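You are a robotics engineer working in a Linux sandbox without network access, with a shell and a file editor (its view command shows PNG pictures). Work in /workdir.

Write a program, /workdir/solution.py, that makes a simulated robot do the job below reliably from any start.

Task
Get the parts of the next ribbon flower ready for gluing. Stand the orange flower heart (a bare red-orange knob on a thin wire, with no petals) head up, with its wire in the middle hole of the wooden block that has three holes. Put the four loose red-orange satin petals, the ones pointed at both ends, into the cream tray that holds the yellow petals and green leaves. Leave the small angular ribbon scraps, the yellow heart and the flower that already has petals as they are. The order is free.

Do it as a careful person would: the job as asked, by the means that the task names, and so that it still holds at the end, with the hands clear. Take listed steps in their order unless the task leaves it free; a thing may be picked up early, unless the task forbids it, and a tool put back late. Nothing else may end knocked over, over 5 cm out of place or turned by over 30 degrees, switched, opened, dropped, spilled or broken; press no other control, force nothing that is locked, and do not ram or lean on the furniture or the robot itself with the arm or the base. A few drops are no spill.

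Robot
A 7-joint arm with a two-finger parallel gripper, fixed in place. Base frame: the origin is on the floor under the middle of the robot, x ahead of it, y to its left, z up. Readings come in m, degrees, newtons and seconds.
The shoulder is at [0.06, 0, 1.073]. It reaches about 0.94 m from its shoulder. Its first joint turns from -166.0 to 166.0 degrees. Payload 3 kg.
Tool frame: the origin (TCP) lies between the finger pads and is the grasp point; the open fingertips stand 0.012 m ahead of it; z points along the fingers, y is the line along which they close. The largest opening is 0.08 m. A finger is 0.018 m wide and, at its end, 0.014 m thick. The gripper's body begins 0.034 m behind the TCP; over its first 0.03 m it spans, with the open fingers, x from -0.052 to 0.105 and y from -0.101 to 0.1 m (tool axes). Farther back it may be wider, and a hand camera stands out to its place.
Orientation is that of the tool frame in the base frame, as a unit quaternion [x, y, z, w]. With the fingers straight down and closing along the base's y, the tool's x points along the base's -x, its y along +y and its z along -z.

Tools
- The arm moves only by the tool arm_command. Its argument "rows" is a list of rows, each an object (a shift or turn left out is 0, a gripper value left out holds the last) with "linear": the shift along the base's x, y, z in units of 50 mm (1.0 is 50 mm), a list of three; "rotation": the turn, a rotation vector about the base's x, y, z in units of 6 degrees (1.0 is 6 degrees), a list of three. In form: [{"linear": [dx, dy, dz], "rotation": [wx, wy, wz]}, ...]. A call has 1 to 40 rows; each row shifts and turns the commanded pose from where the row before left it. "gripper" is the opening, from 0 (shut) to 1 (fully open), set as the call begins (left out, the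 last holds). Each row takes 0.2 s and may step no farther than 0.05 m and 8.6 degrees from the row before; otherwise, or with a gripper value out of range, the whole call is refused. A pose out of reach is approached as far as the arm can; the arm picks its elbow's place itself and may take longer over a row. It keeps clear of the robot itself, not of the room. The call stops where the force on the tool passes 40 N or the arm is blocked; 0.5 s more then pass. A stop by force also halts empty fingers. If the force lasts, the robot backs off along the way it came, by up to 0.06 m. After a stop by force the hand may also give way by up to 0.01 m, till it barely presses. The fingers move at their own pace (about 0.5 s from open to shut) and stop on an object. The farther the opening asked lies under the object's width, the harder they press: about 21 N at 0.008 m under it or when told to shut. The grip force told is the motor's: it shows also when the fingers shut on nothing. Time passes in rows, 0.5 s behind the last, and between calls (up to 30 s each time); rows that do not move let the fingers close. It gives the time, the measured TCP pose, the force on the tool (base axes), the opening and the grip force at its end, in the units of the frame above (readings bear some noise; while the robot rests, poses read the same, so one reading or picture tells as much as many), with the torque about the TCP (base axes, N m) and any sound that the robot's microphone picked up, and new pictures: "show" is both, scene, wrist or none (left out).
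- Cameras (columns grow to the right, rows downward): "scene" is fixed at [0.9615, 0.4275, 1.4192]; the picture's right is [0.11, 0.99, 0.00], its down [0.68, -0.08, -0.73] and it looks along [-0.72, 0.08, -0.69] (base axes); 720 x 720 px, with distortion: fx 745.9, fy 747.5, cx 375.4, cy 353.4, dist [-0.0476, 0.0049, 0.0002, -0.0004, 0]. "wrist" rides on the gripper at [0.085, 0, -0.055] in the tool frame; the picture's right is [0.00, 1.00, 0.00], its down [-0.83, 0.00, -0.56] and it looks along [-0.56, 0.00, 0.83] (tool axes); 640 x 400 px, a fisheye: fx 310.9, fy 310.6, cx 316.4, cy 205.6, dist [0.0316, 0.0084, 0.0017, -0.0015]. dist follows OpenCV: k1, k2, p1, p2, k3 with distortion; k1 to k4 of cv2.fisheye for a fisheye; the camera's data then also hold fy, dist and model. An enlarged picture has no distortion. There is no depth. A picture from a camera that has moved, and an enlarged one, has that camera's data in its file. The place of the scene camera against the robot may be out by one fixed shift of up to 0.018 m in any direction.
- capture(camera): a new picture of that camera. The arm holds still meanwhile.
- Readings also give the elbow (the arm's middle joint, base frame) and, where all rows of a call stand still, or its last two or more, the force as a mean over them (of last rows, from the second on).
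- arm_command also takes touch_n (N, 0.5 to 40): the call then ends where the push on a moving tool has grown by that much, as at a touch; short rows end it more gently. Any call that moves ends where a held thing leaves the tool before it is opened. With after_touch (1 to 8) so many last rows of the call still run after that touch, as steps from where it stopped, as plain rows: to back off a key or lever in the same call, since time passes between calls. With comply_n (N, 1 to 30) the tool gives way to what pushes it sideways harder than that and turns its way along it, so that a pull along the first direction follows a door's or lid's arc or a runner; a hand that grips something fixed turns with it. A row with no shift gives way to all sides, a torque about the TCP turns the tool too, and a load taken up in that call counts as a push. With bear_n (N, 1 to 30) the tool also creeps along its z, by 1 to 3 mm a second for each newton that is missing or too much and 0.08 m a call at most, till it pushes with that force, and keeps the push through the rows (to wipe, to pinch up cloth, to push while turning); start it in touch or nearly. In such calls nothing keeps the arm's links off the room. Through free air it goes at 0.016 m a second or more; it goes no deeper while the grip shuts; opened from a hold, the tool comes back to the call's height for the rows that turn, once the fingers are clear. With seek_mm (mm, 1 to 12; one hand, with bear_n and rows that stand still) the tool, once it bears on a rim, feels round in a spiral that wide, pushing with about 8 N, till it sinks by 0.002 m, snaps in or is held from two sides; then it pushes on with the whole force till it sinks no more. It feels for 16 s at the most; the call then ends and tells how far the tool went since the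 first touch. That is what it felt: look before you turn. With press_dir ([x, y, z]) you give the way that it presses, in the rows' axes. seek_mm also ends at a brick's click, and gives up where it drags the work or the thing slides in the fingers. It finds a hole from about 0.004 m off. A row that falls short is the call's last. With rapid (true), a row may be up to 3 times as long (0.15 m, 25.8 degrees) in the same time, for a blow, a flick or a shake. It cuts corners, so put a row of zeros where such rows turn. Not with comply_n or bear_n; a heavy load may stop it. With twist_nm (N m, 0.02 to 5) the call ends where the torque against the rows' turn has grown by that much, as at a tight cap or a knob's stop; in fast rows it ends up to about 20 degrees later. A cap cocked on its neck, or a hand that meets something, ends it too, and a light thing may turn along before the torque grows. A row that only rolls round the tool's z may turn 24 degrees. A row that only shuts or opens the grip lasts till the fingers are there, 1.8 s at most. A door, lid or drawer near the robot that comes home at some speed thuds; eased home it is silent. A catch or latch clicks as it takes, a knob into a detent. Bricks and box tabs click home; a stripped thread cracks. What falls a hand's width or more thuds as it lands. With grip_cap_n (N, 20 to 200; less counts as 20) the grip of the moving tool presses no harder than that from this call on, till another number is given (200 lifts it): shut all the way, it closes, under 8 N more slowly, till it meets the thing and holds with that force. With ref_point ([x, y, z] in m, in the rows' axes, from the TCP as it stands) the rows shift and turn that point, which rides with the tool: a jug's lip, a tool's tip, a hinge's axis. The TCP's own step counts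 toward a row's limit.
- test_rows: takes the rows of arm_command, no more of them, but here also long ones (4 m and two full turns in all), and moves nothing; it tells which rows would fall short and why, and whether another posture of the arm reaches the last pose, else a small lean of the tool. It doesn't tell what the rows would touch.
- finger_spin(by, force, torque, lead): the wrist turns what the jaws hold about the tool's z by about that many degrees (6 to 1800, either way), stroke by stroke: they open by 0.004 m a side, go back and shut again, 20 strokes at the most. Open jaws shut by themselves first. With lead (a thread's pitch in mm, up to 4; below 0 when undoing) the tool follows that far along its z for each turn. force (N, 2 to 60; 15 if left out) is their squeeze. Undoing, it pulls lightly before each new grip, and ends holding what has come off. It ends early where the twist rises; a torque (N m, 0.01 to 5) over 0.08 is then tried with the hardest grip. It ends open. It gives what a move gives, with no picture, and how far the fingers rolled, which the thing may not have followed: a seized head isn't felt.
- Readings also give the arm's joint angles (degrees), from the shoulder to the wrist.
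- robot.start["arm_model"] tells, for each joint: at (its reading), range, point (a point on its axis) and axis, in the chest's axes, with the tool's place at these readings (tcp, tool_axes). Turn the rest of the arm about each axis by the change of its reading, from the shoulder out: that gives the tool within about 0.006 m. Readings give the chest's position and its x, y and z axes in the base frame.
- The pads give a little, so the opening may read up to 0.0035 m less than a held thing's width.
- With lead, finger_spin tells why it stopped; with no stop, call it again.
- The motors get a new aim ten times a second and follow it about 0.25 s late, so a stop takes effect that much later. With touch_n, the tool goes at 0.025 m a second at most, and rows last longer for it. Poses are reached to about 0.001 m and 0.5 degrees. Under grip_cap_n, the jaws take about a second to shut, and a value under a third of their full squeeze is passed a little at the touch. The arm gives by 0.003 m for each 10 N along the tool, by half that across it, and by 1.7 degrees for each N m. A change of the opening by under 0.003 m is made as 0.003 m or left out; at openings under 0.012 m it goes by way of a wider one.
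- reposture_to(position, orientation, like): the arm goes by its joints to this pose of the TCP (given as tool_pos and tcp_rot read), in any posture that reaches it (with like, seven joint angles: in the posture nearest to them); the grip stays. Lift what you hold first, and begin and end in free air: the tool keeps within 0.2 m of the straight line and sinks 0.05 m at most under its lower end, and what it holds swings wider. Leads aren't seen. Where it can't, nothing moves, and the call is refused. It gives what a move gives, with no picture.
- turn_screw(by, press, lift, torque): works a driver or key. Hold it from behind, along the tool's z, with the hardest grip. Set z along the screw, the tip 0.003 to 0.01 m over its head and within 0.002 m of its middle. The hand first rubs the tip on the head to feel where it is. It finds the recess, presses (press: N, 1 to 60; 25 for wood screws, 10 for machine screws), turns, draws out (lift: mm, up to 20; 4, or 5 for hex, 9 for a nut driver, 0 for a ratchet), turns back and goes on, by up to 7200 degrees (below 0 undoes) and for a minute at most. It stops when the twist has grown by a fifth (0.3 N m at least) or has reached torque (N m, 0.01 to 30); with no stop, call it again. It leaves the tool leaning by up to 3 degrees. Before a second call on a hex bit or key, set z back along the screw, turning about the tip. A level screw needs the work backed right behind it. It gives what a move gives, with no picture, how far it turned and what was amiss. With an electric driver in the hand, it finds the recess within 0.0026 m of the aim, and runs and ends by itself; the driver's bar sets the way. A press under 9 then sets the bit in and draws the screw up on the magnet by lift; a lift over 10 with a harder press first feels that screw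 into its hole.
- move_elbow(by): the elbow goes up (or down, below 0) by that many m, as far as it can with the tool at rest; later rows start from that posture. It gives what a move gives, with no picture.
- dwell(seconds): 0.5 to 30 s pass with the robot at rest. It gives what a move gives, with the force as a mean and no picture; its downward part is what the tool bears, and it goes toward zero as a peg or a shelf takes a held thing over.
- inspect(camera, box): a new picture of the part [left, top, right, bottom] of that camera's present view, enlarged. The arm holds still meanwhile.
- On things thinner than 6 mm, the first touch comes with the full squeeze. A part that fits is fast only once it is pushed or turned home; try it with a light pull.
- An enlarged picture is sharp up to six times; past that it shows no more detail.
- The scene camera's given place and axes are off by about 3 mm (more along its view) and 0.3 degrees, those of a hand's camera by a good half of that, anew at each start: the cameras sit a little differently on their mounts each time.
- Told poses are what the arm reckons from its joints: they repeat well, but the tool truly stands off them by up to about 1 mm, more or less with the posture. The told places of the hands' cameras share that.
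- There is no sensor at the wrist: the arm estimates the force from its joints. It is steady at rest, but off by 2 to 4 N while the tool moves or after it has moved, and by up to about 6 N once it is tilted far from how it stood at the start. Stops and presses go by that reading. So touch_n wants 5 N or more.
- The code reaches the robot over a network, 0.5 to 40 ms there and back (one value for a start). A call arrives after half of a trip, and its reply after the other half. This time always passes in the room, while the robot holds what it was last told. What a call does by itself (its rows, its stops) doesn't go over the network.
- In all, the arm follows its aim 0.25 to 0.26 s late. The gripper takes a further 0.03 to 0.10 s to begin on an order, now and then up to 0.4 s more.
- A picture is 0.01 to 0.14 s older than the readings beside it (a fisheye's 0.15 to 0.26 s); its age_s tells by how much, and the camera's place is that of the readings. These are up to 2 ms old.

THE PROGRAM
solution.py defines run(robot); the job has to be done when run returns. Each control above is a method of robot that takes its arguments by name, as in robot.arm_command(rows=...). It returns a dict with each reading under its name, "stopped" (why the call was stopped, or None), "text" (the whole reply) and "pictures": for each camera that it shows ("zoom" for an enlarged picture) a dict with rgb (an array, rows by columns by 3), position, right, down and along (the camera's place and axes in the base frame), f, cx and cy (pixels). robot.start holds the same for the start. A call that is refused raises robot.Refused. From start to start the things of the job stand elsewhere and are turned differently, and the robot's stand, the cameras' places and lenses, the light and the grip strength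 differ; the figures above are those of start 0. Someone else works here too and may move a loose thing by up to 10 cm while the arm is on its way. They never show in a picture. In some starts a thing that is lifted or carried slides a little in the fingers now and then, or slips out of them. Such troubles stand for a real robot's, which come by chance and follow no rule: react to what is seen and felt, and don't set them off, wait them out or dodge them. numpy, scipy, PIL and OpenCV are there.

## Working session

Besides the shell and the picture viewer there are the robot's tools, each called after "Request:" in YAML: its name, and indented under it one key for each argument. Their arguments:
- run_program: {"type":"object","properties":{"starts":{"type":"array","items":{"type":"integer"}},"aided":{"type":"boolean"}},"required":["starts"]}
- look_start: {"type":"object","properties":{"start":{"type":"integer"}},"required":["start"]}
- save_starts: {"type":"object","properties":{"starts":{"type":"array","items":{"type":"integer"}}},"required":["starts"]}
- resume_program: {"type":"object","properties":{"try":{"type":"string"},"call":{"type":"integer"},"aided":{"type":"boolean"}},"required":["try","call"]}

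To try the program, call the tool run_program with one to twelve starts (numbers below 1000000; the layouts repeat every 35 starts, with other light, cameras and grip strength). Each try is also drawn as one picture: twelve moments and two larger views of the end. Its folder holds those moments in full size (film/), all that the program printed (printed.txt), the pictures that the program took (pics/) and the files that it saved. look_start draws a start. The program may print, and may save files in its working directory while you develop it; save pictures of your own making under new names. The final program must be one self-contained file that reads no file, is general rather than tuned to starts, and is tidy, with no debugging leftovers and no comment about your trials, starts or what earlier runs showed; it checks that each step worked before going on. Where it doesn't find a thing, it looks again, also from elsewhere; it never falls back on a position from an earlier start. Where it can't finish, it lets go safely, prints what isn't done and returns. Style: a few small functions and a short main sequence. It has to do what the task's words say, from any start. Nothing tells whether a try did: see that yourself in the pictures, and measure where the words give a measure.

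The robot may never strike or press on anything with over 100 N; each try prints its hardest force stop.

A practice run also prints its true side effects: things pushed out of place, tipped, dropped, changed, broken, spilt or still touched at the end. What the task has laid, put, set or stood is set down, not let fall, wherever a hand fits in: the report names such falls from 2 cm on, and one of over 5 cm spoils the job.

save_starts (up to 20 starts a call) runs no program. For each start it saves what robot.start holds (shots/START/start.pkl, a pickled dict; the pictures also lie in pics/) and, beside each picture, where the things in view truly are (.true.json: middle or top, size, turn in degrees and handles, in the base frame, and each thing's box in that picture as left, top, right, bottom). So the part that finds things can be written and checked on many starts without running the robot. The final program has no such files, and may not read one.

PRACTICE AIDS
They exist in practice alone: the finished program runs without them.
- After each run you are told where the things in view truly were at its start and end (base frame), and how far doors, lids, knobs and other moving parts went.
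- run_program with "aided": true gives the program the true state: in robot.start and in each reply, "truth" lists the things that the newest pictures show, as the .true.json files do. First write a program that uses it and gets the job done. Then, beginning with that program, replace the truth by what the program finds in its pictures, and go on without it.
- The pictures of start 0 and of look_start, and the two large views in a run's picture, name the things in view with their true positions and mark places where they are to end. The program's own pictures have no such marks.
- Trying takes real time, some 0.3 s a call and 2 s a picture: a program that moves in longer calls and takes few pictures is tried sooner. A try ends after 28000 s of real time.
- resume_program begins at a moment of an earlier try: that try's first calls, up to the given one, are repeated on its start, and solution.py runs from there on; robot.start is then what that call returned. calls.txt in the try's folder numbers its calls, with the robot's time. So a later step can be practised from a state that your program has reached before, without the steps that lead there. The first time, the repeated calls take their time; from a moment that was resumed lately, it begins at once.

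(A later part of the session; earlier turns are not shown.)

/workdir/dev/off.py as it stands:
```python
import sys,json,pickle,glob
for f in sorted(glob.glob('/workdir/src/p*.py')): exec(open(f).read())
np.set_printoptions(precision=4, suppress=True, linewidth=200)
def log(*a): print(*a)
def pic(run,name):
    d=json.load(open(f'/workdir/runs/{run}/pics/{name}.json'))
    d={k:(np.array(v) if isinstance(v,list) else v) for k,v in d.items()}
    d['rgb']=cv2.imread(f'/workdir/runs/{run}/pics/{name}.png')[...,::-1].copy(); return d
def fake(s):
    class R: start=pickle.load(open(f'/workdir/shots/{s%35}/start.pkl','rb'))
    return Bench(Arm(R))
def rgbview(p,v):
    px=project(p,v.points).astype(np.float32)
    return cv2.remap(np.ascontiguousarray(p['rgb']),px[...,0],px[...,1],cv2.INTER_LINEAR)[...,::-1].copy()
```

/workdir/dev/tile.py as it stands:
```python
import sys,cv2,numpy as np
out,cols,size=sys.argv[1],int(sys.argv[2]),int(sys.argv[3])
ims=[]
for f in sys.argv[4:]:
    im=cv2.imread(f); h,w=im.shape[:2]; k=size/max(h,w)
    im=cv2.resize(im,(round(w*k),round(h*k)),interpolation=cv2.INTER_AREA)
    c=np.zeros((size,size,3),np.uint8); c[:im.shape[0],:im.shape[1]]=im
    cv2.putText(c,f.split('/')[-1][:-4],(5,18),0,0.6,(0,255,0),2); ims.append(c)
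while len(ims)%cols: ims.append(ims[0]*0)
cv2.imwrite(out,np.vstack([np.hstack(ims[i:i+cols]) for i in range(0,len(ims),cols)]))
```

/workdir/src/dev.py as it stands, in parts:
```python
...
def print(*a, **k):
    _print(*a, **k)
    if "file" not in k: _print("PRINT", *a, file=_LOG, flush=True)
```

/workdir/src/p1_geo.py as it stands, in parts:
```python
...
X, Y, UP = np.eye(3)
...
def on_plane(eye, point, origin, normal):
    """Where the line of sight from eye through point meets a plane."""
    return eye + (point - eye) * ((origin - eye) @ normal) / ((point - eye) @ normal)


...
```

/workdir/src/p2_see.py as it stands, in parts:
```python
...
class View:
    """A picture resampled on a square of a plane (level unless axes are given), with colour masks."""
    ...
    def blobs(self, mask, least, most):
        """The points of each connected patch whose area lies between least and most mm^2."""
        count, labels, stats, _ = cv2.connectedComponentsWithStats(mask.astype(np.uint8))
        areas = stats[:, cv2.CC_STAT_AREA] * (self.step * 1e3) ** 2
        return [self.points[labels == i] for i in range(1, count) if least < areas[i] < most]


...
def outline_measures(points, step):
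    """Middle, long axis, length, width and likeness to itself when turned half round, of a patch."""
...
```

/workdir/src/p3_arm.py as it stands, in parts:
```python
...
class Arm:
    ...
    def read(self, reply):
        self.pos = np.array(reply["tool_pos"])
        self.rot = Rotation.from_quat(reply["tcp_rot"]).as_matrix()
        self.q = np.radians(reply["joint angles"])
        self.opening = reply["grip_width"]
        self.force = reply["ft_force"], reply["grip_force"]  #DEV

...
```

Request:
run_program:
  starts: [3,4,10,19,1]

```text
start 3: the program ran to its end; ended at 156 s after 115 calls; force stops 0; side effects: none; picture: runs/015_start3/film.png
truly, at the start (base frame, m): flower heart middle [0.627, 0.157, 0.775], turned -5.0 degrees; centre flower stand hole top [0.254, 0.368, 0.772], turned 45.0 degrees; ribbon petal middle [0.549, 0.513, 0.761], its own corners [[0.56, 0.517, 0.76], [0.543, 0.521, 0.761], [0.538, 0.51, 0.761], [0.557, 0.505, 0.761]], 100% lying open; petal tray top [0.638, 0.309, 0.764], turned -26.0 degrees; ribbon petal middle [0.524, 0.58, 0.762], its own corners [[0.513, 0.576, 0.762], [0.52, 0.572, 0.762], [0.543, 0.571, 0.76], [0.513, 0.593, 0.76]], 100% lying open; ribbon petal middle [0.505, 0.521, 0.762], its own corners [[0.496, 0.528, 0.761], [0.503, 0.511, 0.762], [0.513, 0.517, 0.761], [0.507, 0.531, 0.761]], 100% lying open; ribbon petal middle [0.551, 0.547, 0.761], its own corners [[0.56, 0.552, 0.762], [0.546, 0.558, 0.761], [0.539, 0.543, 0.76], [0.552, 0.537, 0.76]], 100% lying open
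truly, at the end (base frame, m): flower heart middle [0.627, 0.157, 0.775], turned -5.0 degrees; ribbon petal middle [0.657, 0.323, 0.767], its own corners [[0.666, 0.316, 0.768], [0.648, 0.321, 0.767], [0.648, 0.327, 0.769], [0.667, 0.322, 0.77]], 74% lying open; petal tray top [0.638, 0.309, 0.764], turned -26.0 degrees; ribbon petal middle [0.644, 0.284, 0.769], its own corners [[0.635, 0.284, 0.765], [0.642, 0.28, 0.765], [0.663, 0.275, 0.767], [0.633, 0.296, 0.768]], 93% lying open; ribbon petal middle [0.608, 0.303, 0.768], its own corners [[0.603, 0.314, 0.765], [0.606, 0.295, 0.765], [0.613, 0.298, 0.766], [0.61, 0.312, 0.765]], 83% lying open; ribbon petal middle [0.612, 0.355, 0.767], its own corners [[0.612, 0.346, 0.766], [0.602, 0.357, 0.767], [0.609, 0.365, 0.771], [0.614, 0.352, 0.774]], 70% lying open; ribbon petal middle [0.623, 0.327, 0.766], its own corners [[0.636, 0.331, 0.765], [0.613, 0.335, 0.765], [0.61, 0.322, 0.765], [0.63, 0.318, 0.765]], 100% lying open; petal tray middle [0.638, 0.309, 0.768], turned -26.0 degrees; ribbon leaf middle [0.617, 0.265, 0.766], its own corners [[0.617, 0.249, 0.765], [0.631, 0.275, 0.765], [0.617, 0.282, 0.765], [0.604, 0.255, 0.765]], 100% lying open; ribbon petal middle [0.669, 0.309, 0.766], its own corners [[0.659, 0.304, 0.766], [0.679, 0.299, 0.766], [0.683, 0.311, 0.764], [0.66, 0.318, 0.764]], 100% lying open; ribbon leaf middle [0.585, 0.28, 0.766], its own corners [[0.583, 0.264, 0.764], [0.6, 0.288, 0.765], [0.587, 0.296, 0.767], [0.571, 0.271, 0.765]], 100% lying open; ribbon leaf middle [0.649, 0.25, 0.766], its own corners [[0.65, 0.234, 0.765], [0.66, 0.262, 0.765], [0.647, 0.266, 0.765], [0.637, 0.238, 0.765]], 100% lying open; ribbon petal middle [0.682, 0.341, 0.766], its own corners [[0.694,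 0.34, 0.766], [0.68, 0.355, 0.765], [0.67, 0.347, 0.765], [0.685, 0.328, 0.764]], 100% lying open; ribbon petal middle [0.633, 0.372, 0.766], its own corners [[0.625, 0.365, 0.765], [0.646, 0.366, 0.765], [0.645, 0.378, 0.765], [0.621, 0.378, 0.764]], 100% lying open; ribbon offcut middle [0.689, 0.197, 0.761], its own corners [[0.671, 0.192, 0.762], [0.688, 0.183, 0.762], [0.702, 0.204, 0.761], [0.695, 0.208, 0.761]], 100% lying open; ribbon roll middle [0.721, 0.429, 0.772], turned -45.0 degrees
truly, parts that move: lamp head turns from 0 (shut) to 55 (open) degrees: 0 at the start, 0 to 0 on the way, 0 at the end

start 4: the program ran to its end; ended at 247 s after 171 calls; force stops 0; side effects: none; picture: runs/015_start4/film.png
truly, at the start (base frame, m): flower heart middle [0.426, 0.367, 0.775], turned -100.0 degrees; centre flower stand hole top [0.219, 0.403, 0.772], turned 45.0 degrees; ribbon petal middle [0.513, 0.548, 0.761], its own corners [[0.525, 0.552, 0.76], [0.508, 0.557, 0.761], [0.502, 0.546, 0.761], [0.522, 0.54, 0.761]], 100% lying open; petal tray top [0.577, 0.342, 0.764], turned -121.0 degrees; ribbon petal middle [0.489, 0.616, 0.762], its own corners [[0.478, 0.611, 0.762], [0.484, 0.607, 0.762], [0.508, 0.606, 0.76], [0.478, 0.629, 0.76]], 100% lying open; ribbon petal middle [0.47, 0.556, 0.762], its own corners [[0.46, 0.564, 0.761], [0.468, 0.547, 0.762], [0.478, 0.553, 0.761], [0.472, 0.566, 0.761]], 100% lying open; ribbon petal middle [0.515, 0.582, 0.761], its own corners [[0.524, 0.588, 0.762], [0.51, 0.593, 0.761], [0.504, 0.578, 0.76], [0.517, 0.573, 0.76]], 100% lying open; ribbon leaf middle [0.517, 0.337, 0.766], its own corners [[0.501, 0.337, 0.765], [0.528, 0.325, 0.765], [0.533, 0.338, 0.765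], [0.506, 0.35, 0.765]], 100% lying open; ribbon petal middle [0.574, 0.312, 0.766], its own corners [[0.57, 0.322, 0.766], [0.563, 0.303, 0.765], [0.575, 0.298, 0.765], [0.584, 0.32, 0.765]], 100% lying open; ribbon leaf middle [0.535, 0.367, 0.766], its own corners [[0.518, 0.369, 0.765], [0.544, 0.353, 0.765], [0.551, 0.366, 0.765], [0.526, 0.381, 0.765]], 100% lying open; ribbon petal middle [0.605, 0.296, 0.766], its own corners [[0.602, 0.285, 0.766], [0.619, 0.297, 0.765], [0.612, 0.308, 0.765], [0.591, 0.295, 0.764]], 100% lying open; petal tray middle [0.577, 0.342, 0.768], turned -121.0 degrees; ribbon leaf middle [0.552, 0.398, 0.766], its own corners [[0.536, 0.401, 0.764], [0.559, 0.383, 0.765], [0.568, 0.394, 0.767], [0.545, 0.412, 0.765]], 100% lying open; ribbon petal middle [0.595, 0.356, 0.766], its own corners [[0.598, 0.343, 0.765], [0.604, 0.366, 0.765], [0.592, 0.37, 0.765], [0.586, 0.35, 0.765]], 100% lying open; ribbon offcut middle [0.654, 0.232, 0.761], its own corners [[0.635, 0.228, 0.762], [0.653, 0.218, 0.762], [0.666, 0.239, 0.761], [0.659, 0.243, 0.761]], 100% lying open; ribbon petal middle [0.64, 0.342, 0.766], its own corners [[0.633, 0.351, 0.765], [0.632, 0.33, 0.765], [0.645, 0.33, 0.765], [0.647, 0.354, 0.764]], 100% lying open
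truly, at the end (base frame, m): flower heart middle [0.426, 0.367, 0.775], turned -100.0 degrees; centre flower stand hole top [0.219, 0.403, 0.772], turned 45.0 degrees; ribbon petal middle [0.61, 0.347, 0.768], its own corners [[0.611, 0.336, 0.767], [0.616, 0.352, 0.765], [0.612, 0.357, 0.767], [0.605, 0.338, 0.766]], 67% lying open; petal tray top [0.577, 0.342, 0.764], turned -121.0 degrees; ribbon petal middle [0.562, 0.363, 0.769], its own corners [[0.553, 0.362, 0.765], [0.56, 0.358, 0.765], [0.581, 0.355, 0.767], [0.55, 0.374, 0.769]], 83% lying open; ribbon petal middle [0.551, 0.328, 0.767], its own corners [[0.543, 0.337, 0.765], [0.55, 0.32, 0.765], [0.557, 0.324, 0.765], [0.551, 0.338, 0.765]], 86% lying open; ribbon petal middle [0.607, 0.32, 0.769], its own corners [[0.616, 0.32, 0.767], [0.604, 0.329, 0.765], [0.597, 0.321, 0.767], [0.608, 0.313, 0.765]], 71% lying open; ribbon petal middle [0.574, 0.312, 0.766], its own corners [[0.57, 0.322, 0.766], [0.563, 0.303, 0.765], [0.575, 0.298, 0.765], [0.584, 0.32, 0.765]], 100% lying open; petal tray middle [0.577, 0.342, 0.768], turned -121.0 degrees; ribbon petal middle [0.595, 0.356, 0.766], its own corners [[0.598, 0.343, 0.765], [0.604, 0.366, 0.765], [0.592, 0.37, 0.765], [0.586, 0.35, 0.765]], 100% lying open; ribbon leaf middle [0.535, 0.367, 0.766], its own corners [[0.518, 0.369, 0.765], [0.544, 0.353, 0.765], [0.551, 0.366, 0.765], [0.526, 0.381, 0.765]], 100% lying open; ribbon petal middle [0.605, 0.296, 0.766], its own corners [[0.602, 0.285, 0.766], [0.619, 0.297, 0.765], [0.612, 0.308, 0.765], [0.591, 0.295, 0.764]], 100% lying open; ribbon leaf middle [0.517, 0.337, 0.766], its own corners [[0.501, 0.337, 0.765], [0.528, 0.325, 0.765], [0.533, 0.338, 0.765], [0.506, 0.35, 0.765]], 100% lying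 open; ribbon leaf middle [0.552, 0.398, 0.766], its own corners [[0.536, 0.401, 0.764], [0.559, 0.383, 0.765], [0.568, 0.394, 0.767], [0.545, 0.412, 0.765]], 100% lying open; ribbon petal middle [0.64, 0.342, 0.766], its own corners [[0.633, 0.351, 0.765], [0.632, 0.331, 0.765], [0.645, 0.33, 0.765], [0.647, 0.354, 0.764]], 100% lying open; ribbon offcut middle [0.654, 0.232, 0.761], its own corners [[0.635, 0.228, 0.762], [0.653, 0.218, 0.762], [0.666, 0.239, 0.761], [0.659, 0.243, 0.761]], 100% lying open
truly, parts that move: lamp head turns from 0 (shut) to 55 (open) degrees: 0 at the start, 0 to 0 on the way, 0 at the end
Looking again: no loose petal is to be seen
Looking again: no loose petal is to be seen

start 10: the program ran to its end; ended at 164 s after 119 calls; force stops 0; side effects: none; picture: runs/015_start10/film.png
truly, at the start (base frame, m): flower heart middle [0.462, -0.069, 0.775], turned -58.0 degrees; centre flower stand hole top [0.44, 0.13, 0.772], turned 0.0 degrees; ribbon petal middle [0.751, 0.024, 0.761], its own corners [[0.762, 0.019, 0.76], [0.753, 0.034, 0.761], [0.741, 0.03, 0.761], [0.751, 0.012, 0.761]], 100% lying open; petal tray top [0.591, 0.014, 0.764], turned -79.0 degrees; ribbon petal middle [0.781, 0.089, 0.762], its own corners [[0.77, 0.094, 0.762], [0.772, 0.086, 0.762], [0.788, 0.069, 0.76], [0.782, 0.106, 0.76]], 100% lying open; ribbon petal middle [0.725, 0.061, 0.762], its own corners [[0.724, 0.073, 0.761], [0.717, 0.055, 0.762], [0.729, 0.053, 0.761], [0.734, 0.066, 0.761]], 100% lying open; ribbon petal middle [0.776, 0.047, 0.761], its own corners [[0.786, 0.044, 0.762], [0.78, 0.058, 0.761], [0.765, 0.052, 0.76], [0.77, 0.039, 0.76]], 100% lying open; flower stand middle [0.44, 0.13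, 0.785], turned 0.0 degrees; flower heart middle [0.616, 0.348, 0.766], turned 0.0 degrees; ribbon leaf middle [0.536, 0.038, 0.766], its own corners [[0.522, 0.031, 0.764], [0.551, 0.032, 0.765], [0.55, 0.047, 0.767], [0.521, 0.044, 0.765]], 100% lying open; ribbon offcut middle [0.661, 0.444, 0.761], its own corners [[0.665, 0.461, 0.762], [0.652, 0.453, 0.762], [0.66, 0.429, 0.761], [0.666, 0.432, 0.761]], 100% lying open; ribbon leaf middle [0.543, 0.004, 0.766], its own corners [[0.53, -0.006, 0.765], [0.559, -0.001, 0.765], [0.556, 0.015, 0.765], [0.527, 0.009, 0.765]], 100% lying open; ribbon petal middle [0.596, 0.036, 0.766], its own corners [[0.607, 0.028, 0.765], [0.596, 0.05, 0.765], [0.584, 0.044, 0.765], [0.593, 0.026, 0.765]], 100% lying open; ribbon petal middle [0.638, 0.056, 0.766], its own corners [[0.627, 0.058, 0.765], [0.64, 0.042, 0.765], [0.65, 0.05, 0.765], [0.635, 0.069, 0.764]], 100% lying open; lamp head middle [0.812, 0.237, 1.133], turned to 0.0 degrees (shut 0.0, open 55.0); petal tray middle [0.591, 0.014, 0.768], turned -79.0 degrees
truly, at the end (base frame, m): flower heart middle [0.462, -0.069, 0.775], turned -58.0 degrees; centre flower stand hole top [0.44, 0.13, 0.772], turned 0.0 degrees; ribbon petal middle [0.619, 0.01, 0.767], its own corners [[0.62, -0.001, 0.767], [0.611, 0.014, 0.767], [0.615, 0.02, 0.769], [0.625, 0.002, 0.77]], 76% lying open; petal tray top [0.591, 0.014, 0.764], turned -79.0 degrees; ribbon petal middle [0.566, 0.022, 0.767], its own corners [[0.569, 0.029, 0.773], [0.57, 0.021, 0.772], [0.565, 0.001, 0.765], [0.561, 0.038, 0.766]], 90% lying open; ribbon petal middle [0.587, -0.024, 0.768], its own corners [[0.583, -0.013, 0.765], [0.584, -0.032, 0.765], [0.592, -0.03, 0.766], [0.59, -0.016, 0.765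]], 82% lying open; ribbon petal middle [0.612, 0.048, 0.769], its own corners [[0.616, 0.04, 0.767], [0.618, 0.055, 0.765], [0.609, 0.058, 0.767], [0.607, 0.044, 0.765]], 75% lying open; ribbon leaf middle [0.543, 0.004, 0.766], its own corners [[0.53, -0.006, 0.765], [0.559, -0.001, 0.765], [0.556, 0.015, 0.765], [0.527, 0.009, 0.765]], 100% lying open; ribbon petal middle [0.596, 0.036, 0.766], its own corners [[0.607, 0.028, 0.765], [0.596, 0.05, 0.765], [0.584, 0.044, 0.765], [0.593, 0.026, 0.765]], 100% lying open; petal tray middle [0.591, 0.014, 0.768], turned -79.0 degrees; ribbon petal middle [0.609, -0.011, 0.766], its own corners [[0.599, -0.006, 0.766], [0.607, -0.025, 0.766], [0.619, -0.02, 0.765], [0.611, 0.002, 0.765]], 100% lying open; ribbon leaf middle [0.536, 0.038, 0.766], its own corners [[0.522, 0.031, 0.764], [0.551, 0.032, 0.765], [0.55, 0.047, 0.767], [0.521, 0.044, 0.765]], 100% lying open; ribbon leaf middle [0.55, -0.03, 0.766], its own corners [[0.538, -0.041, 0.765], [0.566, -0.032, 0.765], [0.562, -0.019, 0.765], [0.534, -0.028, 0.765]], 100% lying open; ribbon petal middle [0.643, -0.002, 0.766], its own corners [[0.648, -0.012, 0.766], [0.653, 0.008, 0.765], [0.64, 0.011, 0.765], [0.634, -0.012, 0.764]], 100% lying open; ribbon petal middle [0.638, 0.056, 0.766], its own corners [[0.627, 0.058, 0.765], [0.64, 0.042, 0.765], [0.65, 0.05, 0.765], [0.635, 0.069, 0.764]], 100% lying open; flower stand middle [0.44, 0.13, 0.785], turned 0.0 degrees
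truly, parts that move: lamp head turns from 0 (shut) to 55 (open) degrees: 0 at the start, 0 to 0 on the way, 0 at the end

start 19: the program ran to its end; ended at 241 s after 171 calls; force stops 0; side effects: none; picture: runs/015_start19/film.png
truly, at the start (base frame, m): flower heart middle [0.446, 0.39, 0.775], turned -104.0 degrees; centre flower stand hole top [0.254, 0.368, 0.772], turned 45.0 degrees; ribbon petal middle [0.549, 0.513, 0.761], its own corners [[0.56, 0.517, 0.76], [0.543, 0.521, 0.761], [0.538, 0.51, 0.761], [0.557, 0.505, 0.761]], 100% lying open; petal tray top [0.595, 0.354, 0.764], turned -125.0 degrees; ribbon petal middle [0.524, 0.58, 0.762], its own corners [[0.513, 0.576, 0.762], [0.52, 0.572, 0.762], [0.543, 0.571, 0.76], [0.513, 0.593, 0.76]], 100% lying open; ribbon petal middle [0.505, 0.521, 0.762], its own corners [[0.496, 0.528, 0.761], [0.503, 0.511, 0.762], [0.513, 0.517, 0.761], [0.507, 0.531, 0.761]], 100% lying open; ribbon petal middle [0.551, 0.547, 0.761], its own corners [[0.56, 0.552, 0.762], [0.546, 0.558, 0.761], [0.539, 0.543, 0.76], [0.552, 0.537, 0.76]], 100% lying open; ribbon leaf middle [0.534, 0.354, 0.766], its own corners [[0.518, 0.355, 0.765], [0.544, 0.34, 0.765], [0.551, 0.353, 0.765], [0.525, 0.367, 0.765]], 100% lying open; ribbon petal middle [0.589, 0.324, 0.766], its own corners [[0.586, 0.335, 0.766], [0.578, 0.316, 0.766], [0.589, 0.31, 0.764], [0.6, 0.332, 0.764]], 100% lying open; ribbon leaf middle [0.554, 0.382, 0.766], its own corners [[0.538, 0.385, 0.765], [0.562, 0.367, 0.765], [0.571, 0.38, 0.765], [0.547, 0.397, 0.765]], 100% lying open; petal tray middle [0.595, 0.354, 0.768], turned -125.0 degrees; ribbon petal middle [0.619, 0.306, 0.766], its own corners [[0.616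, 0.295, 0.766], [0.633, 0.306, 0.765], [0.627, 0.317, 0.765], [0.605, 0.306, 0.764]], 100% lying open; flower stand middle [0.254, 0.368, 0.785], turned 45.0 degrees; ribbon leaf middle [0.574, 0.411, 0.766], its own corners [[0.559, 0.416, 0.764], [0.58, 0.396, 0.765], [0.59, 0.407, 0.767], [0.568, 0.426, 0.765]], 100% lying open; ribbon petal middle [0.614, 0.367, 0.766], its own corners [[0.616, 0.353, 0.765], [0.624, 0.376, 0.765], [0.612, 0.38, 0.765], [0.604, 0.361, 0.765]], 100% lying open; ribbon petal middle [0.657, 0.35, 0.766], its own corners [[0.651, 0.359, 0.765], [0.649, 0.339, 0.765], [0.661, 0.337, 0.765], [0.665, 0.361, 0.764]], 100% lying open
truly, at the end (base frame, m): flower heart middle [0.446, 0.39, 0.775], turned -104.0 degrees; centre flower stand hole top [0.254, 0.368, 0.772], turned 45.0 degrees; ribbon petal middle [0.629, 0.33, 0.767], its own corners [[0.634, 0.319, 0.766], [0.621, 0.331, 0.765], [0.623, 0.337, 0.769], [0.637, 0.323, 0.77]], 71% lying open; petal tray top [0.595, 0.354, 0.764], turned -125.0 degrees; ribbon petal middle [0.586, 0.376, 0.768], its own corners [[0.583, 0.383, 0.765], [0.589, 0.378, 0.764], [0.603, 0.365, 0.765], [0.575, 0.388, 0.771]], 70% lying open; ribbon petal middle [0.571, 0.35, 0.769], its own corners [[0.58, 0.353, 0.767], [0.565, 0.357, 0.765], [0.56, 0.348, 0.769], [0.573, 0.345, 0.764]], 77% lying open; ribbon petal middle [0.589, 0.324, 0.766], its own corners [[0.586, 0.335, 0.766], [0.578, 0.316, 0.766], [0.589, 0.31, 0.764], [0.6, 0.332, 0.764]], 100% lying open; petal tray middle [0.595, 0.354, 0.768], turned -125.0 degrees; ribbon petal middle [0.614, 0.367, 0.766], its own corners [[0.616, 0.353, 0.765], [0.624, 0.376, 0.765], [0.612, 0.38, 0.765], [0.604, 0.361, 0.765]], 100% lying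 open; ribbon leaf middle [0.554, 0.382, 0.766], its own corners [[0.538, 0.385, 0.765], [0.562, 0.367, 0.765], [0.571, 0.38, 0.765], [0.547, 0.397, 0.765]], 100% lying open; ribbon leaf middle [0.534, 0.354, 0.766], its own corners [[0.518, 0.355, 0.765], [0.544, 0.34, 0.765], [0.551, 0.353, 0.765], [0.525, 0.367, 0.765]], 100% lying open; ribbon petal middle [0.619, 0.306, 0.766], its own corners [[0.616, 0.295, 0.766], [0.633, 0.306, 0.765], [0.627, 0.317, 0.765], [0.605, 0.306, 0.764]], 100% lying open; ribbon leaf middle [0.574, 0.411, 0.766], its own corners [[0.559, 0.416, 0.764], [0.58, 0.396, 0.765], [0.59, 0.407, 0.767], [0.568, 0.426, 0.765]], 100% lying open; ribbon petal middle [0.657, 0.35, 0.766], its own corners [[0.651, 0.359, 0.765], [0.649, 0.339, 0.765], [0.661, 0.337, 0.765], [0.665, 0.361, 0.764]], 100% lying open; ribbon roll middle [0.721, 0.429, 0.772], turned -45.0 degrees; ribbon roll middle [0.691, 0.483, 0.772], turned -45.0 degrees
truly, parts that move: lamp head turns from 0 (shut) to 55 (open) degrees: 0 at the start, 0 to 0 on the way, 0 at the end; glue gun switch turns from -12 (shut) to 12 (open) degrees: 12 at the start, 12 to 12 on the way, 12 at the end
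Looking again: no loose petal is to be seen
Looking again: no loose petal is to be seen

start 1: the program ran to its end; ended at 493 s after 285 calls; force stops 0; side effects: none; picture: runs/015_start1/film.png
truly, at the start (base frame, m): flower heart middle [0.572, 0.509, 0.775], turned 78.0 degrees; centre flower stand hole top [0.255, 0.509, 0.772], turned 45.0 degrees; ribbon petal middle [0.549, 0.654, 0.761], its own corners [[0.561, 0.658, 0.76], [0.543, 0.662, 0.761], [0.538, 0.652, 0.761], [0.557, 0.646, 0.761]], 100% lying open; petal tray top [0.422, 0.54, 0.764], turned 57.0 degrees; ribbon petal middle [0.524, 0.721, 0.762], its own corners [[0.513, 0.717, 0.762], [0.52, 0.713, 0.762], [0.543, 0.712, 0.76], [0.514, 0.734, 0.76]], 100% lying open; ribbon petal middle [0.505, 0.662, 0.762], its own corners [[0.496, 0.67, 0.761], [0.503, 0.652, 0.762], [0.513, 0.658, 0.761], [0.507, 0.672, 0.761]], 100% lying open; ribbon petal middle [0.551, 0.688, 0.761], its own corners [[0.56, 0.694, 0.762], [0.546, 0.699, 0.761], [0.539, 0.684, 0.76], [0.552, 0.679, 0.76]], 100% lying open; flower stand middle [0.255, 0.509, 0.785], turned 45.0 degrees; ribbon petal middle [0.359, 0.542, 0.766], its own corners [[0.366, 0.533, 0.765], [0.367, 0.554, 0.765], [0.355, 0.555, 0.765], [0.352, 0.531, 0.764]], 100% lying open; ribbon petal middle [0.403, 0.527, 0.766], its own corners [[0.401, 0.54, 0.765], [0.394, 0.517, 0.765], [0.405, 0.513, 0.765], [0.413, 0.532, 0.765]], 100% lying open; ribbon petal middle [0.396, 0.587, 0.766], its own corners [[0.399, 0.598, 0.766], [0.382, 0.587, 0.765], [0.389, 0.576, 0.765], [0.41, 0.588, 0.764]], 100% lying open; petal tray middle [0.422, 0.54, 0.768], turned 57.0 degrees; ribbon leaf middle [0.445, 0.483, 0.766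], its own corners [[0.46, 0.479, 0.764], [0.438, 0.498, 0.765], [0.429, 0.487, 0.767], [0.451, 0.468, 0.765]], 100% lying open; ribbon petal middle [0.427, 0.57, 0.766], its own corners [[0.43, 0.559, 0.766], [0.438, 0.579, 0.765], [0.426, 0.584, 0.765], [0.416, 0.562, 0.765]], 100% lying open; ribbon leaf middle [0.463, 0.513, 0.766], its own corners [[0.48, 0.511, 0.765], [0.455, 0.528, 0.765], [0.447, 0.515, 0.765], [0.471, 0.498, 0.765]], 100% lying open
truly, at the end (base frame, m): flower heart middle [0.572, 0.509, 0.775], turned 78.0 degrees; centre flower stand hole top [0.255, 0.509, 0.772], turned 45.0 degrees; ribbon petal middle [0.432, 0.535, 0.768], its own corners [[0.443, 0.535, 0.77], [0.426, 0.542, 0.77], [0.423, 0.54, 0.766], [0.441, 0.53, 0.765]], 68% lying open; petal tray top [0.422, 0.54, 0.764], turned 57.0 degrees; ribbon petal middle [0.446, 0.567, 0.768], its own corners [[0.444, 0.558, 0.77], [0.451, 0.563, 0.77], [0.462, 0.581, 0.765], [0.432, 0.56, 0.765]], 73% lying open; ribbon petal middle [0.381, 0.565, 0.767], its own corners [[0.378, 0.576, 0.77], [0.385, 0.559, 0.771], [0.38, 0.557, 0.766], [0.374, 0.571, 0.766]], 72% lying open; ribbon petal middle [0.375, 0.528, 0.767], its own corners [[0.384, 0.525, 0.766], [0.37, 0.519, 0.767], [0.364, 0.527, 0.771], [0.378, 0.531, 0.774]], 77% lying open; ribbon petal middle [0.403, 0.527, 0.766], its own corners [[0.401, 0.54, 0.765], [0.394, 0.517, 0.765], [0.405, 0.513, 0.765], [0.413, 0.532, 0.765]], 100% lying open; petal tray middle [0.422, 0.54, 0.768], turned 57.0 degrees; ribbon petal middle [0.427, 0.57, 0.766], its own corners [[0.43, 0.559, 0.765], [0.438, 0.579, 0.765], [0.426, 0.584, 0.765], [0.416, 0.562, 0.765]], 100% lying open; ribbon leaf middle [0.463, 0.513, 0.766], its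 own corners [[0.479, 0.511, 0.765], [0.455, 0.527, 0.765], [0.446, 0.514, 0.765], [0.471, 0.498, 0.765]], 100% lying open; ribbon leaf middle [0.445, 0.483, 0.766], its own corners [[0.46, 0.479, 0.764], [0.438, 0.498, 0.765], [0.429, 0.487, 0.767], [0.451, 0.468, 0.765]], 100% lying open; ribbon petal middle [0.359, 0.542, 0.766], its own corners [[0.365, 0.533, 0.765], [0.367, 0.554, 0.765], [0.355, 0.555, 0.765], [0.352, 0.531, 0.764]], 100% lying open; ribbon petal middle [0.396, 0.587, 0.766], its own corners [[0.399, 0.598, 0.766], [0.382, 0.587, 0.765], [0.389, 0.576, 0.765], [0.41, 0.588, 0.764]], 100% lying open; ribbon leaf middle [0.482, 0.542, 0.766], its own corners [[0.498, 0.542, 0.765], [0.472, 0.555, 0.765], [0.466, 0.542, 0.765], [0.492, 0.529, 0.765]], 100% lying open; flower stand middle [0.255, 0.509, 0.785], turned 45.0 degrees
Looking again: the petal was not caught
Looking again: the petal was not caught
Looking again: there is no clear route
Looking again: there is no clear route
Looking again: there is no clear route
Looking again: there is no clear route
Looking again: there is no clear route
Looking again: there is no clear route
```

```bash
cd /workdir; for s in 3 4 10 19 1; do echo "== $s"; grep "^hold\|^held\|^areas\|^slide\|^stopped\|^PRINT\|^lag\|^off\|^down" runs/015_start$s/log.txt | sed 's/PRINT Looking again/LA/; s/^down.*width/\nw/' | cut -c1-130 | tr '\n' '|' | sed 's/||/\n/g'; echo; done; python3 - <<'E'
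import cv2,numpy as np,glob
ims=[]
for s in (3,4,10,19,1):
    fs=sorted(glob.glob(f'/workdir/runs/015_start{s}/pics/*wrist.png')); im=cv2.imread(fs[-1])
    ims.append(cv2.resize(im[40:260,190:450],(520,440),interpolation=cv2.INTER_CUBIC))
ims.append(ims[0]*0); cv2.imwrite('/tmp/a.png',np.vstack([np.hstack(ims[:3]),np.hstack(ims[3:])]))
E
```

```text
== 3
areas []
w 0.0133 0.0201|hold 0.007 0.0059 ([-2.0, -0.5, -1.5], 0.0)|held 0.34|held 0.39|areas [177]
w 0.0182 0.0251|hold 0.007 0.0069 ([-0.2, -0.4, -0.2], 0.1)|held 0.51|held 0.44|areas [203, 176]
w 0.0184 0.0248|hold 0 0.0017 ([-1.3, 0.4, -1.5], 19.6)|held 0.11|held 0.10|areas [208, 178, 252]
w 0.0151 0.0215|hold 0 0.0017 ([1.7, -2.6, -1.4], 19.5)|held 0.10|held 0.09|areas [203, 180, 162, 252]|
== 4
areas []
w 0.0182 0.0248|hold 0.007 0.0072 ([0.1, 0.9, 0.8], 0.0)|held 0.48|held 0.39|areas [206]
w 0.0133 0.0192|hold 0.007 0.0072 ([-0.6, 0.5, -0.7], 0.1)|held 0.34|held 0.43|areas [200, 202]
w 0.0187 0.0248|hold 0 0.0016 ([-0.6, -0.5, 1.3], 21.2)|held 0.13|held 0.11|areas [212, 200, 203]
w 0.0150 0.0216|hold 0.004 0.004 ([-0.1, 0.9, 0.4], 2.7)|held 0.29|held 0.27|areas [214, 200, 202]|LA: no loose petal is to be seen|areas [215, 198, 203]|LA: no loose petal is to be seen|areas [214, 199, 202]|
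== 10
areas []
w 0.0176 0.0248|hold 0.007 0.0073 ([0.4, -0.2, 2.2], 0.2)|held 0.47|held 0.44|areas [273]
w 0.0131 0.0191|hold 0.007 0.0059 ([1.2, 0.3, 0.9], 0.0)|held 0.42|held 0.40|areas [186, 275]
w 0.0180 0.0251|hold 0 0.0017 ([1.7, -0.1, 1.0], 19.0)|held 0.10|held 0.10|areas [186, 273, 200]
w 0.0145 0.0215|hold 0.004 0.0036 ([1.4, 0.7, 2.2], 1.1)|held 0.24|held 0.23|areas [187, 184, 276, 201]|
== 19
areas []
w 0.0136 0.0202|hold 0.004 0.0042 ([1.2, 0.8, 0.8], 0.1)|held 0.30|held 0.35|areas []
w 0.0184 0.0251|hold 0.004 0.003 ([0.5, 0.5, 1.0], 0.2)|held 0.23|held 0.17|areas [276]
w 0.0189 0.025|hold 0.007 0.0074 ([0.0, 1.0, 2.0], 0.1)|held 0.53|held 0.49|areas [221, 278]
w 0.0153 0.0194|hold 0 0.0017 ([0.3, 1.2, 0.1], 20.5)|held 0.17|held 0.15|areas [176, 221, 274]|LA: no loose petal is to be seen|areas [179, 221, 277]|LA: no loose petal is to be seen|areas [181, 221, 276]|
== 1
areas []
w 0.0137 0.0191|hold 0.007 0.006 ([0.9, 0.1, 0.3], 0.1)|held 0.36|held 0.38|areas [171]|slide [0.5494 0.6542 0.762 ] by [-0.015 -0.03   0.   ] lean 8 least 0.0541 cost 0.034
w 0.0154 0.0221|hold 0 0.0016 ([-0.2, 0.8, -0.5], 18.3)|held 0.17|held 0.16|areas [231, 169]|slide [0.55  0.689 0.762] by [-0.035 -0.05   0.   ] lean 16 least 0.0393 cost 0.061
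w 0.0190 0.025|hold 0 0.0 ([-0.8, -0.2, -0.1], 21.2)|held 0.00|LA: the petal was not caught|areas [232, 168]|slide [0.52   0.6573 0.762 ] by [-0.01  -0.015  0.   ] lean 0 least 0.0456 cost 0.018
w 0.0189 0.025|hold 0.007 0.0061 ([-0.2, -0.9, -0.5], 0.2)|held 0.00|LA: the petal was not caught|areas [230, 169]
w 0.0190 0.025|hold 0.007 0.007 ([-1.0, 0.5, -0.5], 0.0)|held 0.52|held 0.50|areas [277, 231, 170]|slide [0.5232 0.7219 0.762 ] by [-0.035 -0.065  0.   ] lean 20 least 0.0381 cost 0.074|slide [0.5227 0.7217 0.762 ] by [-0.04 -0.06  0.  ] lean 20 least 0.0368 cost 0.072|slide [0.5151 0.7113 0.762 ] by [-0.04  -0.045  0.   ] lean 16 least 0.0427 cost 0.060|LA: there is no clear route|areas [276, 234, 167]|slide [0.5149 0.7117 0.762 ] by [-0.04  -0.045  0.   ] lean 16 least 0.0420 cost 0.060|LA: there is no clear route|areas [278, 232, 170]|slide [0.5149 0.7116 0.762 ] by [-0.04  -0.045  0.   ] lean 16 least 0.0408 cost 0.060|LA: there is no clear route|areas [276, 232, 168]|slide [0.5153 0.7114 0.762 ] by [-0.04  -0.045  0.   ] lean 16 least 0.0416 cost 0.060|LA: there is no clear route|areas [276, 234, 170]|slide [0.5149 0.7114 0.762 ] by [-0.04  -0.045  0.   ] lean 16 least 0.0411 cost 0.060|LA: there is no clear route|areas [276, 229, 168]|slide [0.5145 0.7126 0.762 ] by [-0.025 -0.055  0.   ] lean 16 least 0.0416 cost 0.060|LA: there is no clear route|areas [279, 232, 170]|slide [0.5149 0.7117 0.762 ] by [-0.04  -0.045  0.   ] lean 16 least 0.0448 cost 0.060
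w 0.0185 0.025|hold 0.004 0.004 ([0.6, -1.7, 0.9], 2.8)|held 0.23|held 0.15|areas [278, 233, 171, 186]|
```

View /tmp/a.png

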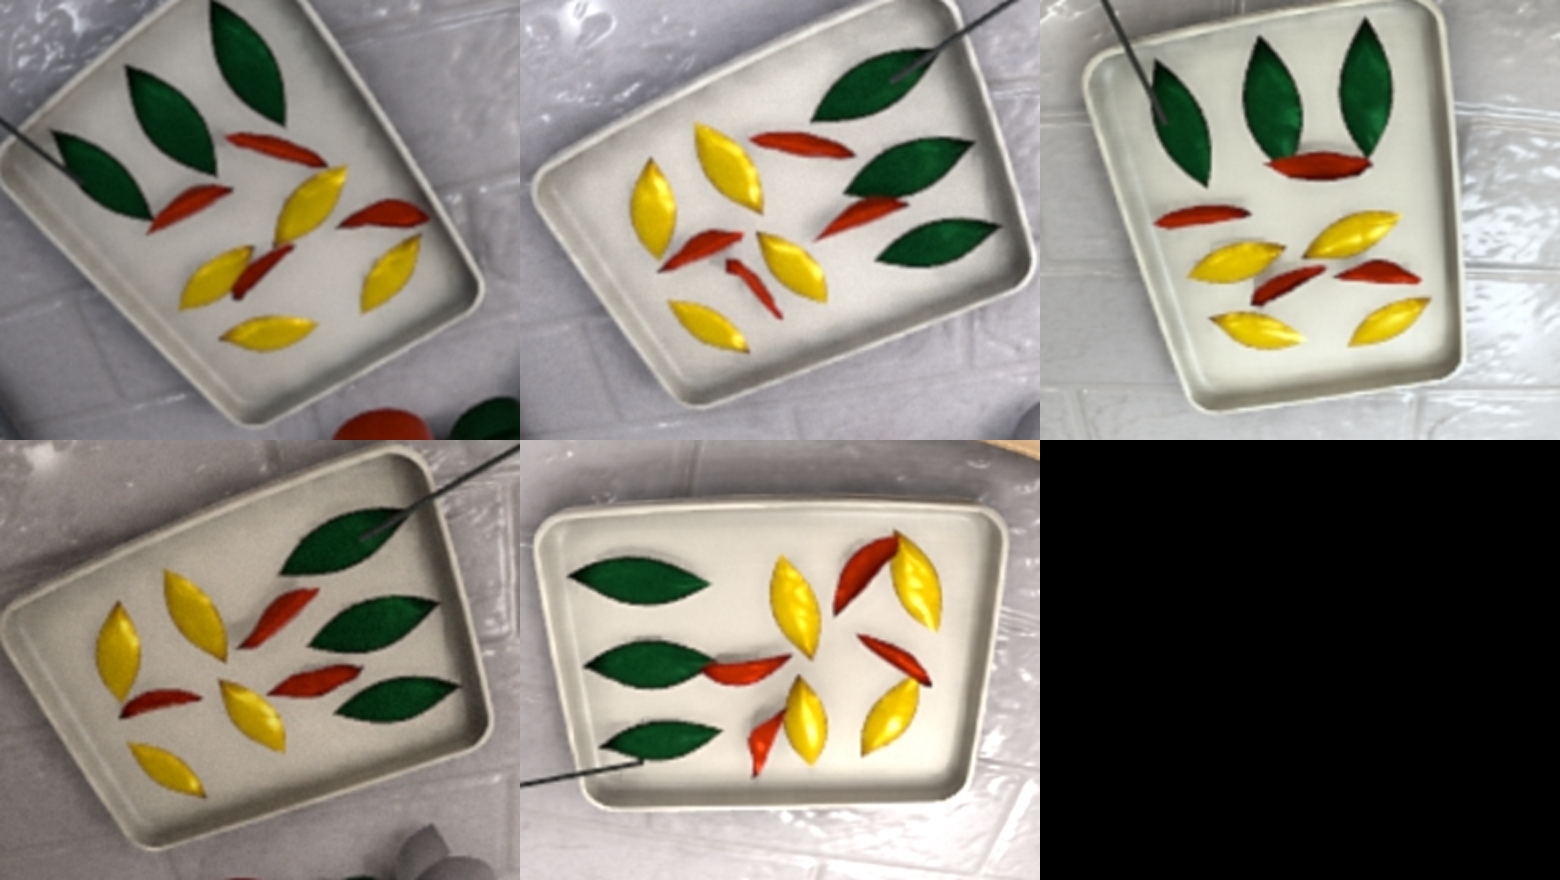

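```bash
cd /workdir
grep -v "^tray\|^spot\|^in tray\|^areas" runs/015_start1/log.txt | sed -n 22,62p | cut -c1-150; ls runs/015_start1/pics | grep png | sed -n 30,75p | tr '\n' ' '
```

```text
hold 0 0.0016 ([-0.2, 0.8, -0.5], 18.3)
held 0.17
travel [0.4319 0.5378 0.8215] h 0 0 1 q [ 55.  38.   0. 103.   0.  39.  73.]
held 0.16
travel [0.4152 0.5272 0.933 ] h 0 0 1 q [ 56.  24.   0. 107.   0.  49.  -0.]
travel [0.5012 0.6529 0.867 ] h 0 0 1 q [56. 61.  0. 53.  0. 66. -0.]
slide [0.55  0.689 0.762] by [-0.035 -0.05   0.   ] lean 16 least 0.0393 cost 0.061
travel [0.5454 0.6824 0.8149] h 0 0 1 q [  55.   68.    0.   53.    0.   43. -180.]
travel [0.5007 0.6532 0.867 ] h 0 0 1 q [56. 61.  0. 53.  0. 66. -0.]
travel [0.5179 0.646  0.813 ] h 0 0 1 q [55. 67.  0. 49.  0. 63. 63.]
down [-0.0298 -0.318  -0.2   ] width 0.0190 0.025
hold 0 0.0 ([-0.8, -0.2, -0.1], 21.2)
held 0.00
PRINT Looking again: the petal was not caught
travel [0.5175 0.6465 0.814 ] h 0 0 1 q [55. 67.  0. 49.  0. 64. 64.]
travel [0.4156 0.5265 0.933 ] h 0 0 1 q [ 56.  24.   0. 107.   0.  49.  -0.]
travel [0.5001 0.6536 0.867 ] h 0 0 1 q [56. 61.  0. 53.  0. 66. -0.]
slide [0.52   0.6573 0.762 ] by [-0.01  -0.015  0.   ] lean 0 least 0.0456 cost 0.018
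travel [0.52   0.6533 0.813 ] h 0 0 1 q [ 55.  71.   0.  42.   0.  67. -36.]
travel [0.4982 0.6549 0.867 ] h 0 0 1 q [56. 61.  0. 53.  0. 66. -0.]
travel [0.5116 0.6425 0.813 ] h 0 0 1 q [55. 65.  0. 54.  0. 61. 57.]
down [ 0.1622  0.1732 -0.1   ] width 0.0189 0.025
hold 0.007 0.0061 ([-0.2, -0.9, -0.5], 0.2)
held 0.00
PRINT Looking again: the petal was not caught
travel [0.511  0.6426 0.814 ] h 0 0 1 q [55. 65.  0. 54.  0. 61. 57.]
travel [0.4157 0.5265 0.933 ] h 0 0 1 q [ 56.  24.   0. 107.   0.  49.  -0.]
travel [0.4988 0.6545 0.867 ] h 0 0 1 q [56. 61.  0. 53.  0. 66. -0.]
travel [0.5115 0.6393 0.813 ] h 0 0 1 q [55. 64.  0. 56.  0. 60. 57.]
down [-0.0257  0.249  -1.4   ] width 0.0190 0.025
hold 0.007 0.007 ([-1.0, 0.5, -0.5], 0.0)
held 0.52
travel [0.3765 0.5253 0.8215] h 0 0 1 q [ 59.  32.   0. 113.   0.  35.  17.]
held 0.50
travel [0.4151 0.5265 0.933 ] h 0 0 1 q [ 56.  24.   0. 107.   0.  49.  -0.]
travel [0.4856 0.6632 0.867 ] h 0 0 1 q [57. 61.  0. 53.  0. 66. -0.]
slide [0.5232 0.7219 0.762 ] by [-0.035 -0.065  0.   ] lean 20 least 0.0381 cost 0.074
travel [0.5146 0.7082 0.8152] h 0 0 1 q [  57.   66.    0.   58.    0.   36. -180.]
travel [0.4903 0.6601 0.867 ] h 0 0 1 q [57. 61.  0. 53.  0. 66. -0.]
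slide [0.5227 0.7217 0.762 ] by [-0.04 -0.06  0.  ] lean 20 least 0.0368 cost 0.072
travel [0.5141 0.708  0.8152] h 0 0 1 q [  57.   66.    0.   58.    0.   36. -180.]
085_wrist.png 087_wrist.png 088_wrist.png 095_zoom.png 099_wrist.png 101_wrist.png 107_wrist.png 112_zoom.png 115_zoom.png 121_wrist.png 124_wrist.png 129_zoom.png 132_zoom.png 133_wrist.png 144_wrist.png 146_wrist.png 149_wrist.png 155_zoom.png 157_zoom.png 161_wrist.png 165_wrist.png 170_zoom.png 174_zoom.png 175_wrist.png 185_wrist.png 187_wrist.png 190_wrist.png 195_zoom.png 198_zoom.png 199_wrist.png 201_wrist.png 202_wrist.png 205_zoom.png 209_wrist.png 211_wrist.png 216_wrist.png 220_zoom.png 222_zoom.png 228_wrist.png 232_wrist.png 238_zoom.png 240_zoom.png 246_wrist.png 250_wrist.png 252_wrist.png 257_wrist.png 
```

```bash
cd /workdir; grep -v "^tray\|^spot\|^in tray\|^areas" runs/015_start1/log.txt | sed -n 63,70p | cut -c1-150; grep "^down" runs/015*/log.txt runs/014*/log.txt | sed 's/.*\[//; s/\].*//' | awk '{printf "%s ", $3}'; P=runs/015_start1/pics; python3 dev/tile.py /tmp/a.png 4 400 $P/129_zoom.png $P/132_zoom.png $P/216_wrist.png $P/220_zoom.png $P/222_zoom.png $P/238_zoom.png $P/240_zoom.png $P/246_wrist.png
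```

```text
travel [0.4842 0.664  0.867 ] h 0 0 1 q [57. 61.  0. 53.  0. 66. -0.]
slide [0.5151 0.7113 0.762 ] by [-0.04  -0.045  0.   ] lean 16 least 0.0427 cost 0.060
PRINT Looking again: there is no clear route
travel [0.4161 0.527  0.933 ] h 0 0 1 q [ 56.  24.   0. 107.   0.  49.  -0.]
travel [0.4847 0.6637 0.867 ] h 0 0 1 q [57. 61.  0. 53.  0. 66. -0.]
slide [0.5149 0.7117 0.762 ] by [-0.04  -0.045  0.   ] lean 16 least 0.0420 cost 0.060
PRINT Looking again: there is no clear route
travel [0.4153 0.5267 0.933 ] h 0 0 1 q [ 56.  24.   0. 107.   0.  49.  -0.]
-0.9 -1. -0.2 -0.1 -1.4 -0.2 -0.4 -1.6 -0.6 -0.6 -0.6 -0.3 -0.3 -1. -1.7 -0.6 -0.7 -0.6 -1.2 -0.5 -0.4 -0.9 0. 0.7 0.1 0. -0.7 -1. -0.5 -0.6 -0.4 -0.1 -1. -0.2 -1.2 
```

View /tmp/a.png

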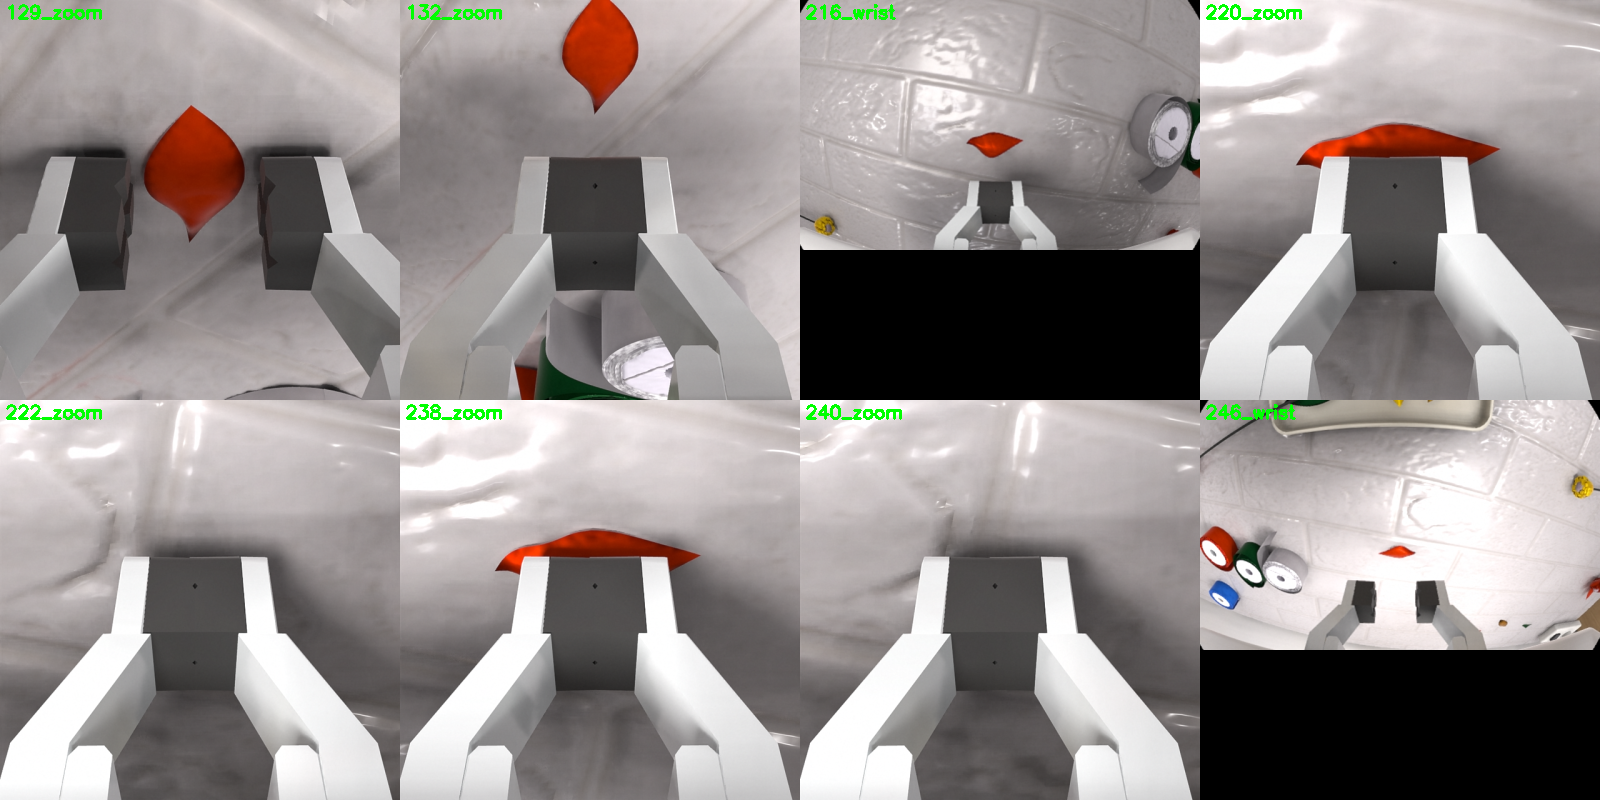

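```bash
cd /workdir; cat > /tmp/t.py <<'E'
exec(open('/workdir/dev/off.py').read())
import os
print('creased (area,len,wid,like)')
for s,c in ((3,(0.638,0.309)),(4,(0.577,0.342)),(10,(0.591,0.014)),(19,(0.595,0.354)),(1,(0.422,0.54))):
    f=sorted(glob.glob(f'/workdir/runs/015_start{s}/pics/*wrist.png'))[-1]
    p=pic(f'015_start{s}',os.path.basename(f)[:-4]); v=View(p,np.array([*c,0.766]),0.1,0.0004)
    print(s,[(round(len(b)*.16),*np.round(np.array(outline_measures(b,v.step)[2:])*(1e3,1e3,100)).astype(int).tolist()) for b in v.blobs(ndimage.binary_fill_holes(v.red),40,1300)])
print('others')
seen=set()
for f in glob.glob('/workdir/runs/01[145]_start*/pics/01[2-9]_zoom.png'):
    run=f.split('/')[3]; p=pic(run,os.path.basename(f)[:-4])
    c=on_plane(p['position'],p['position']+p['along'],UP*0.762,UP); v=View(p,c,0.15,0.0004)
    for b in v.blobs(ndimage.binary_fill_holes(v.red),70,1300):
        m=outline_measures(b,v.step); key=(round(len(b)*.16),*np.round(np.array(m[2:])*(1e3,1e3,100)).astype(int).tolist())
        if 26<key[1]<56 and key[2]<0.7*key[1]: seen.add(key+(run[9:],tuple(m[0][:2].round(2).tolist())))
for k in sorted(seen,key=lambda k:k[3]):
    if k[3]<86: print(k)
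E
python3 /tmp/t.py
```

```text
creased (area,len,wid,like)
3 [(203, 34, 9, 84), (180, 37, 7, 87), (161, 32, 8, 80), (252, 35, 12, 79), (248, 38, 10, 75)]
4 [(214, 35, 10, 78), (200, 37, 8, 92), (123, 33, 7, 79), (202, 34, 9, 80), (52, 14, 6, 74)]
10 [(186, 36, 7, 89), (184, 33, 8, 84), (275, 37, 11, 94), (201, 33, 10, 75)]
19 [(181, 33, 9, 80), (220, 36, 9, 83), (278, 36, 12, 92), (69, 26, 4, 73)]
1 [(278, 37, 12, 80), (231, 34, 11, 79), (170, 35, 7, 82), (186, 33, 10, 71)]
others
```

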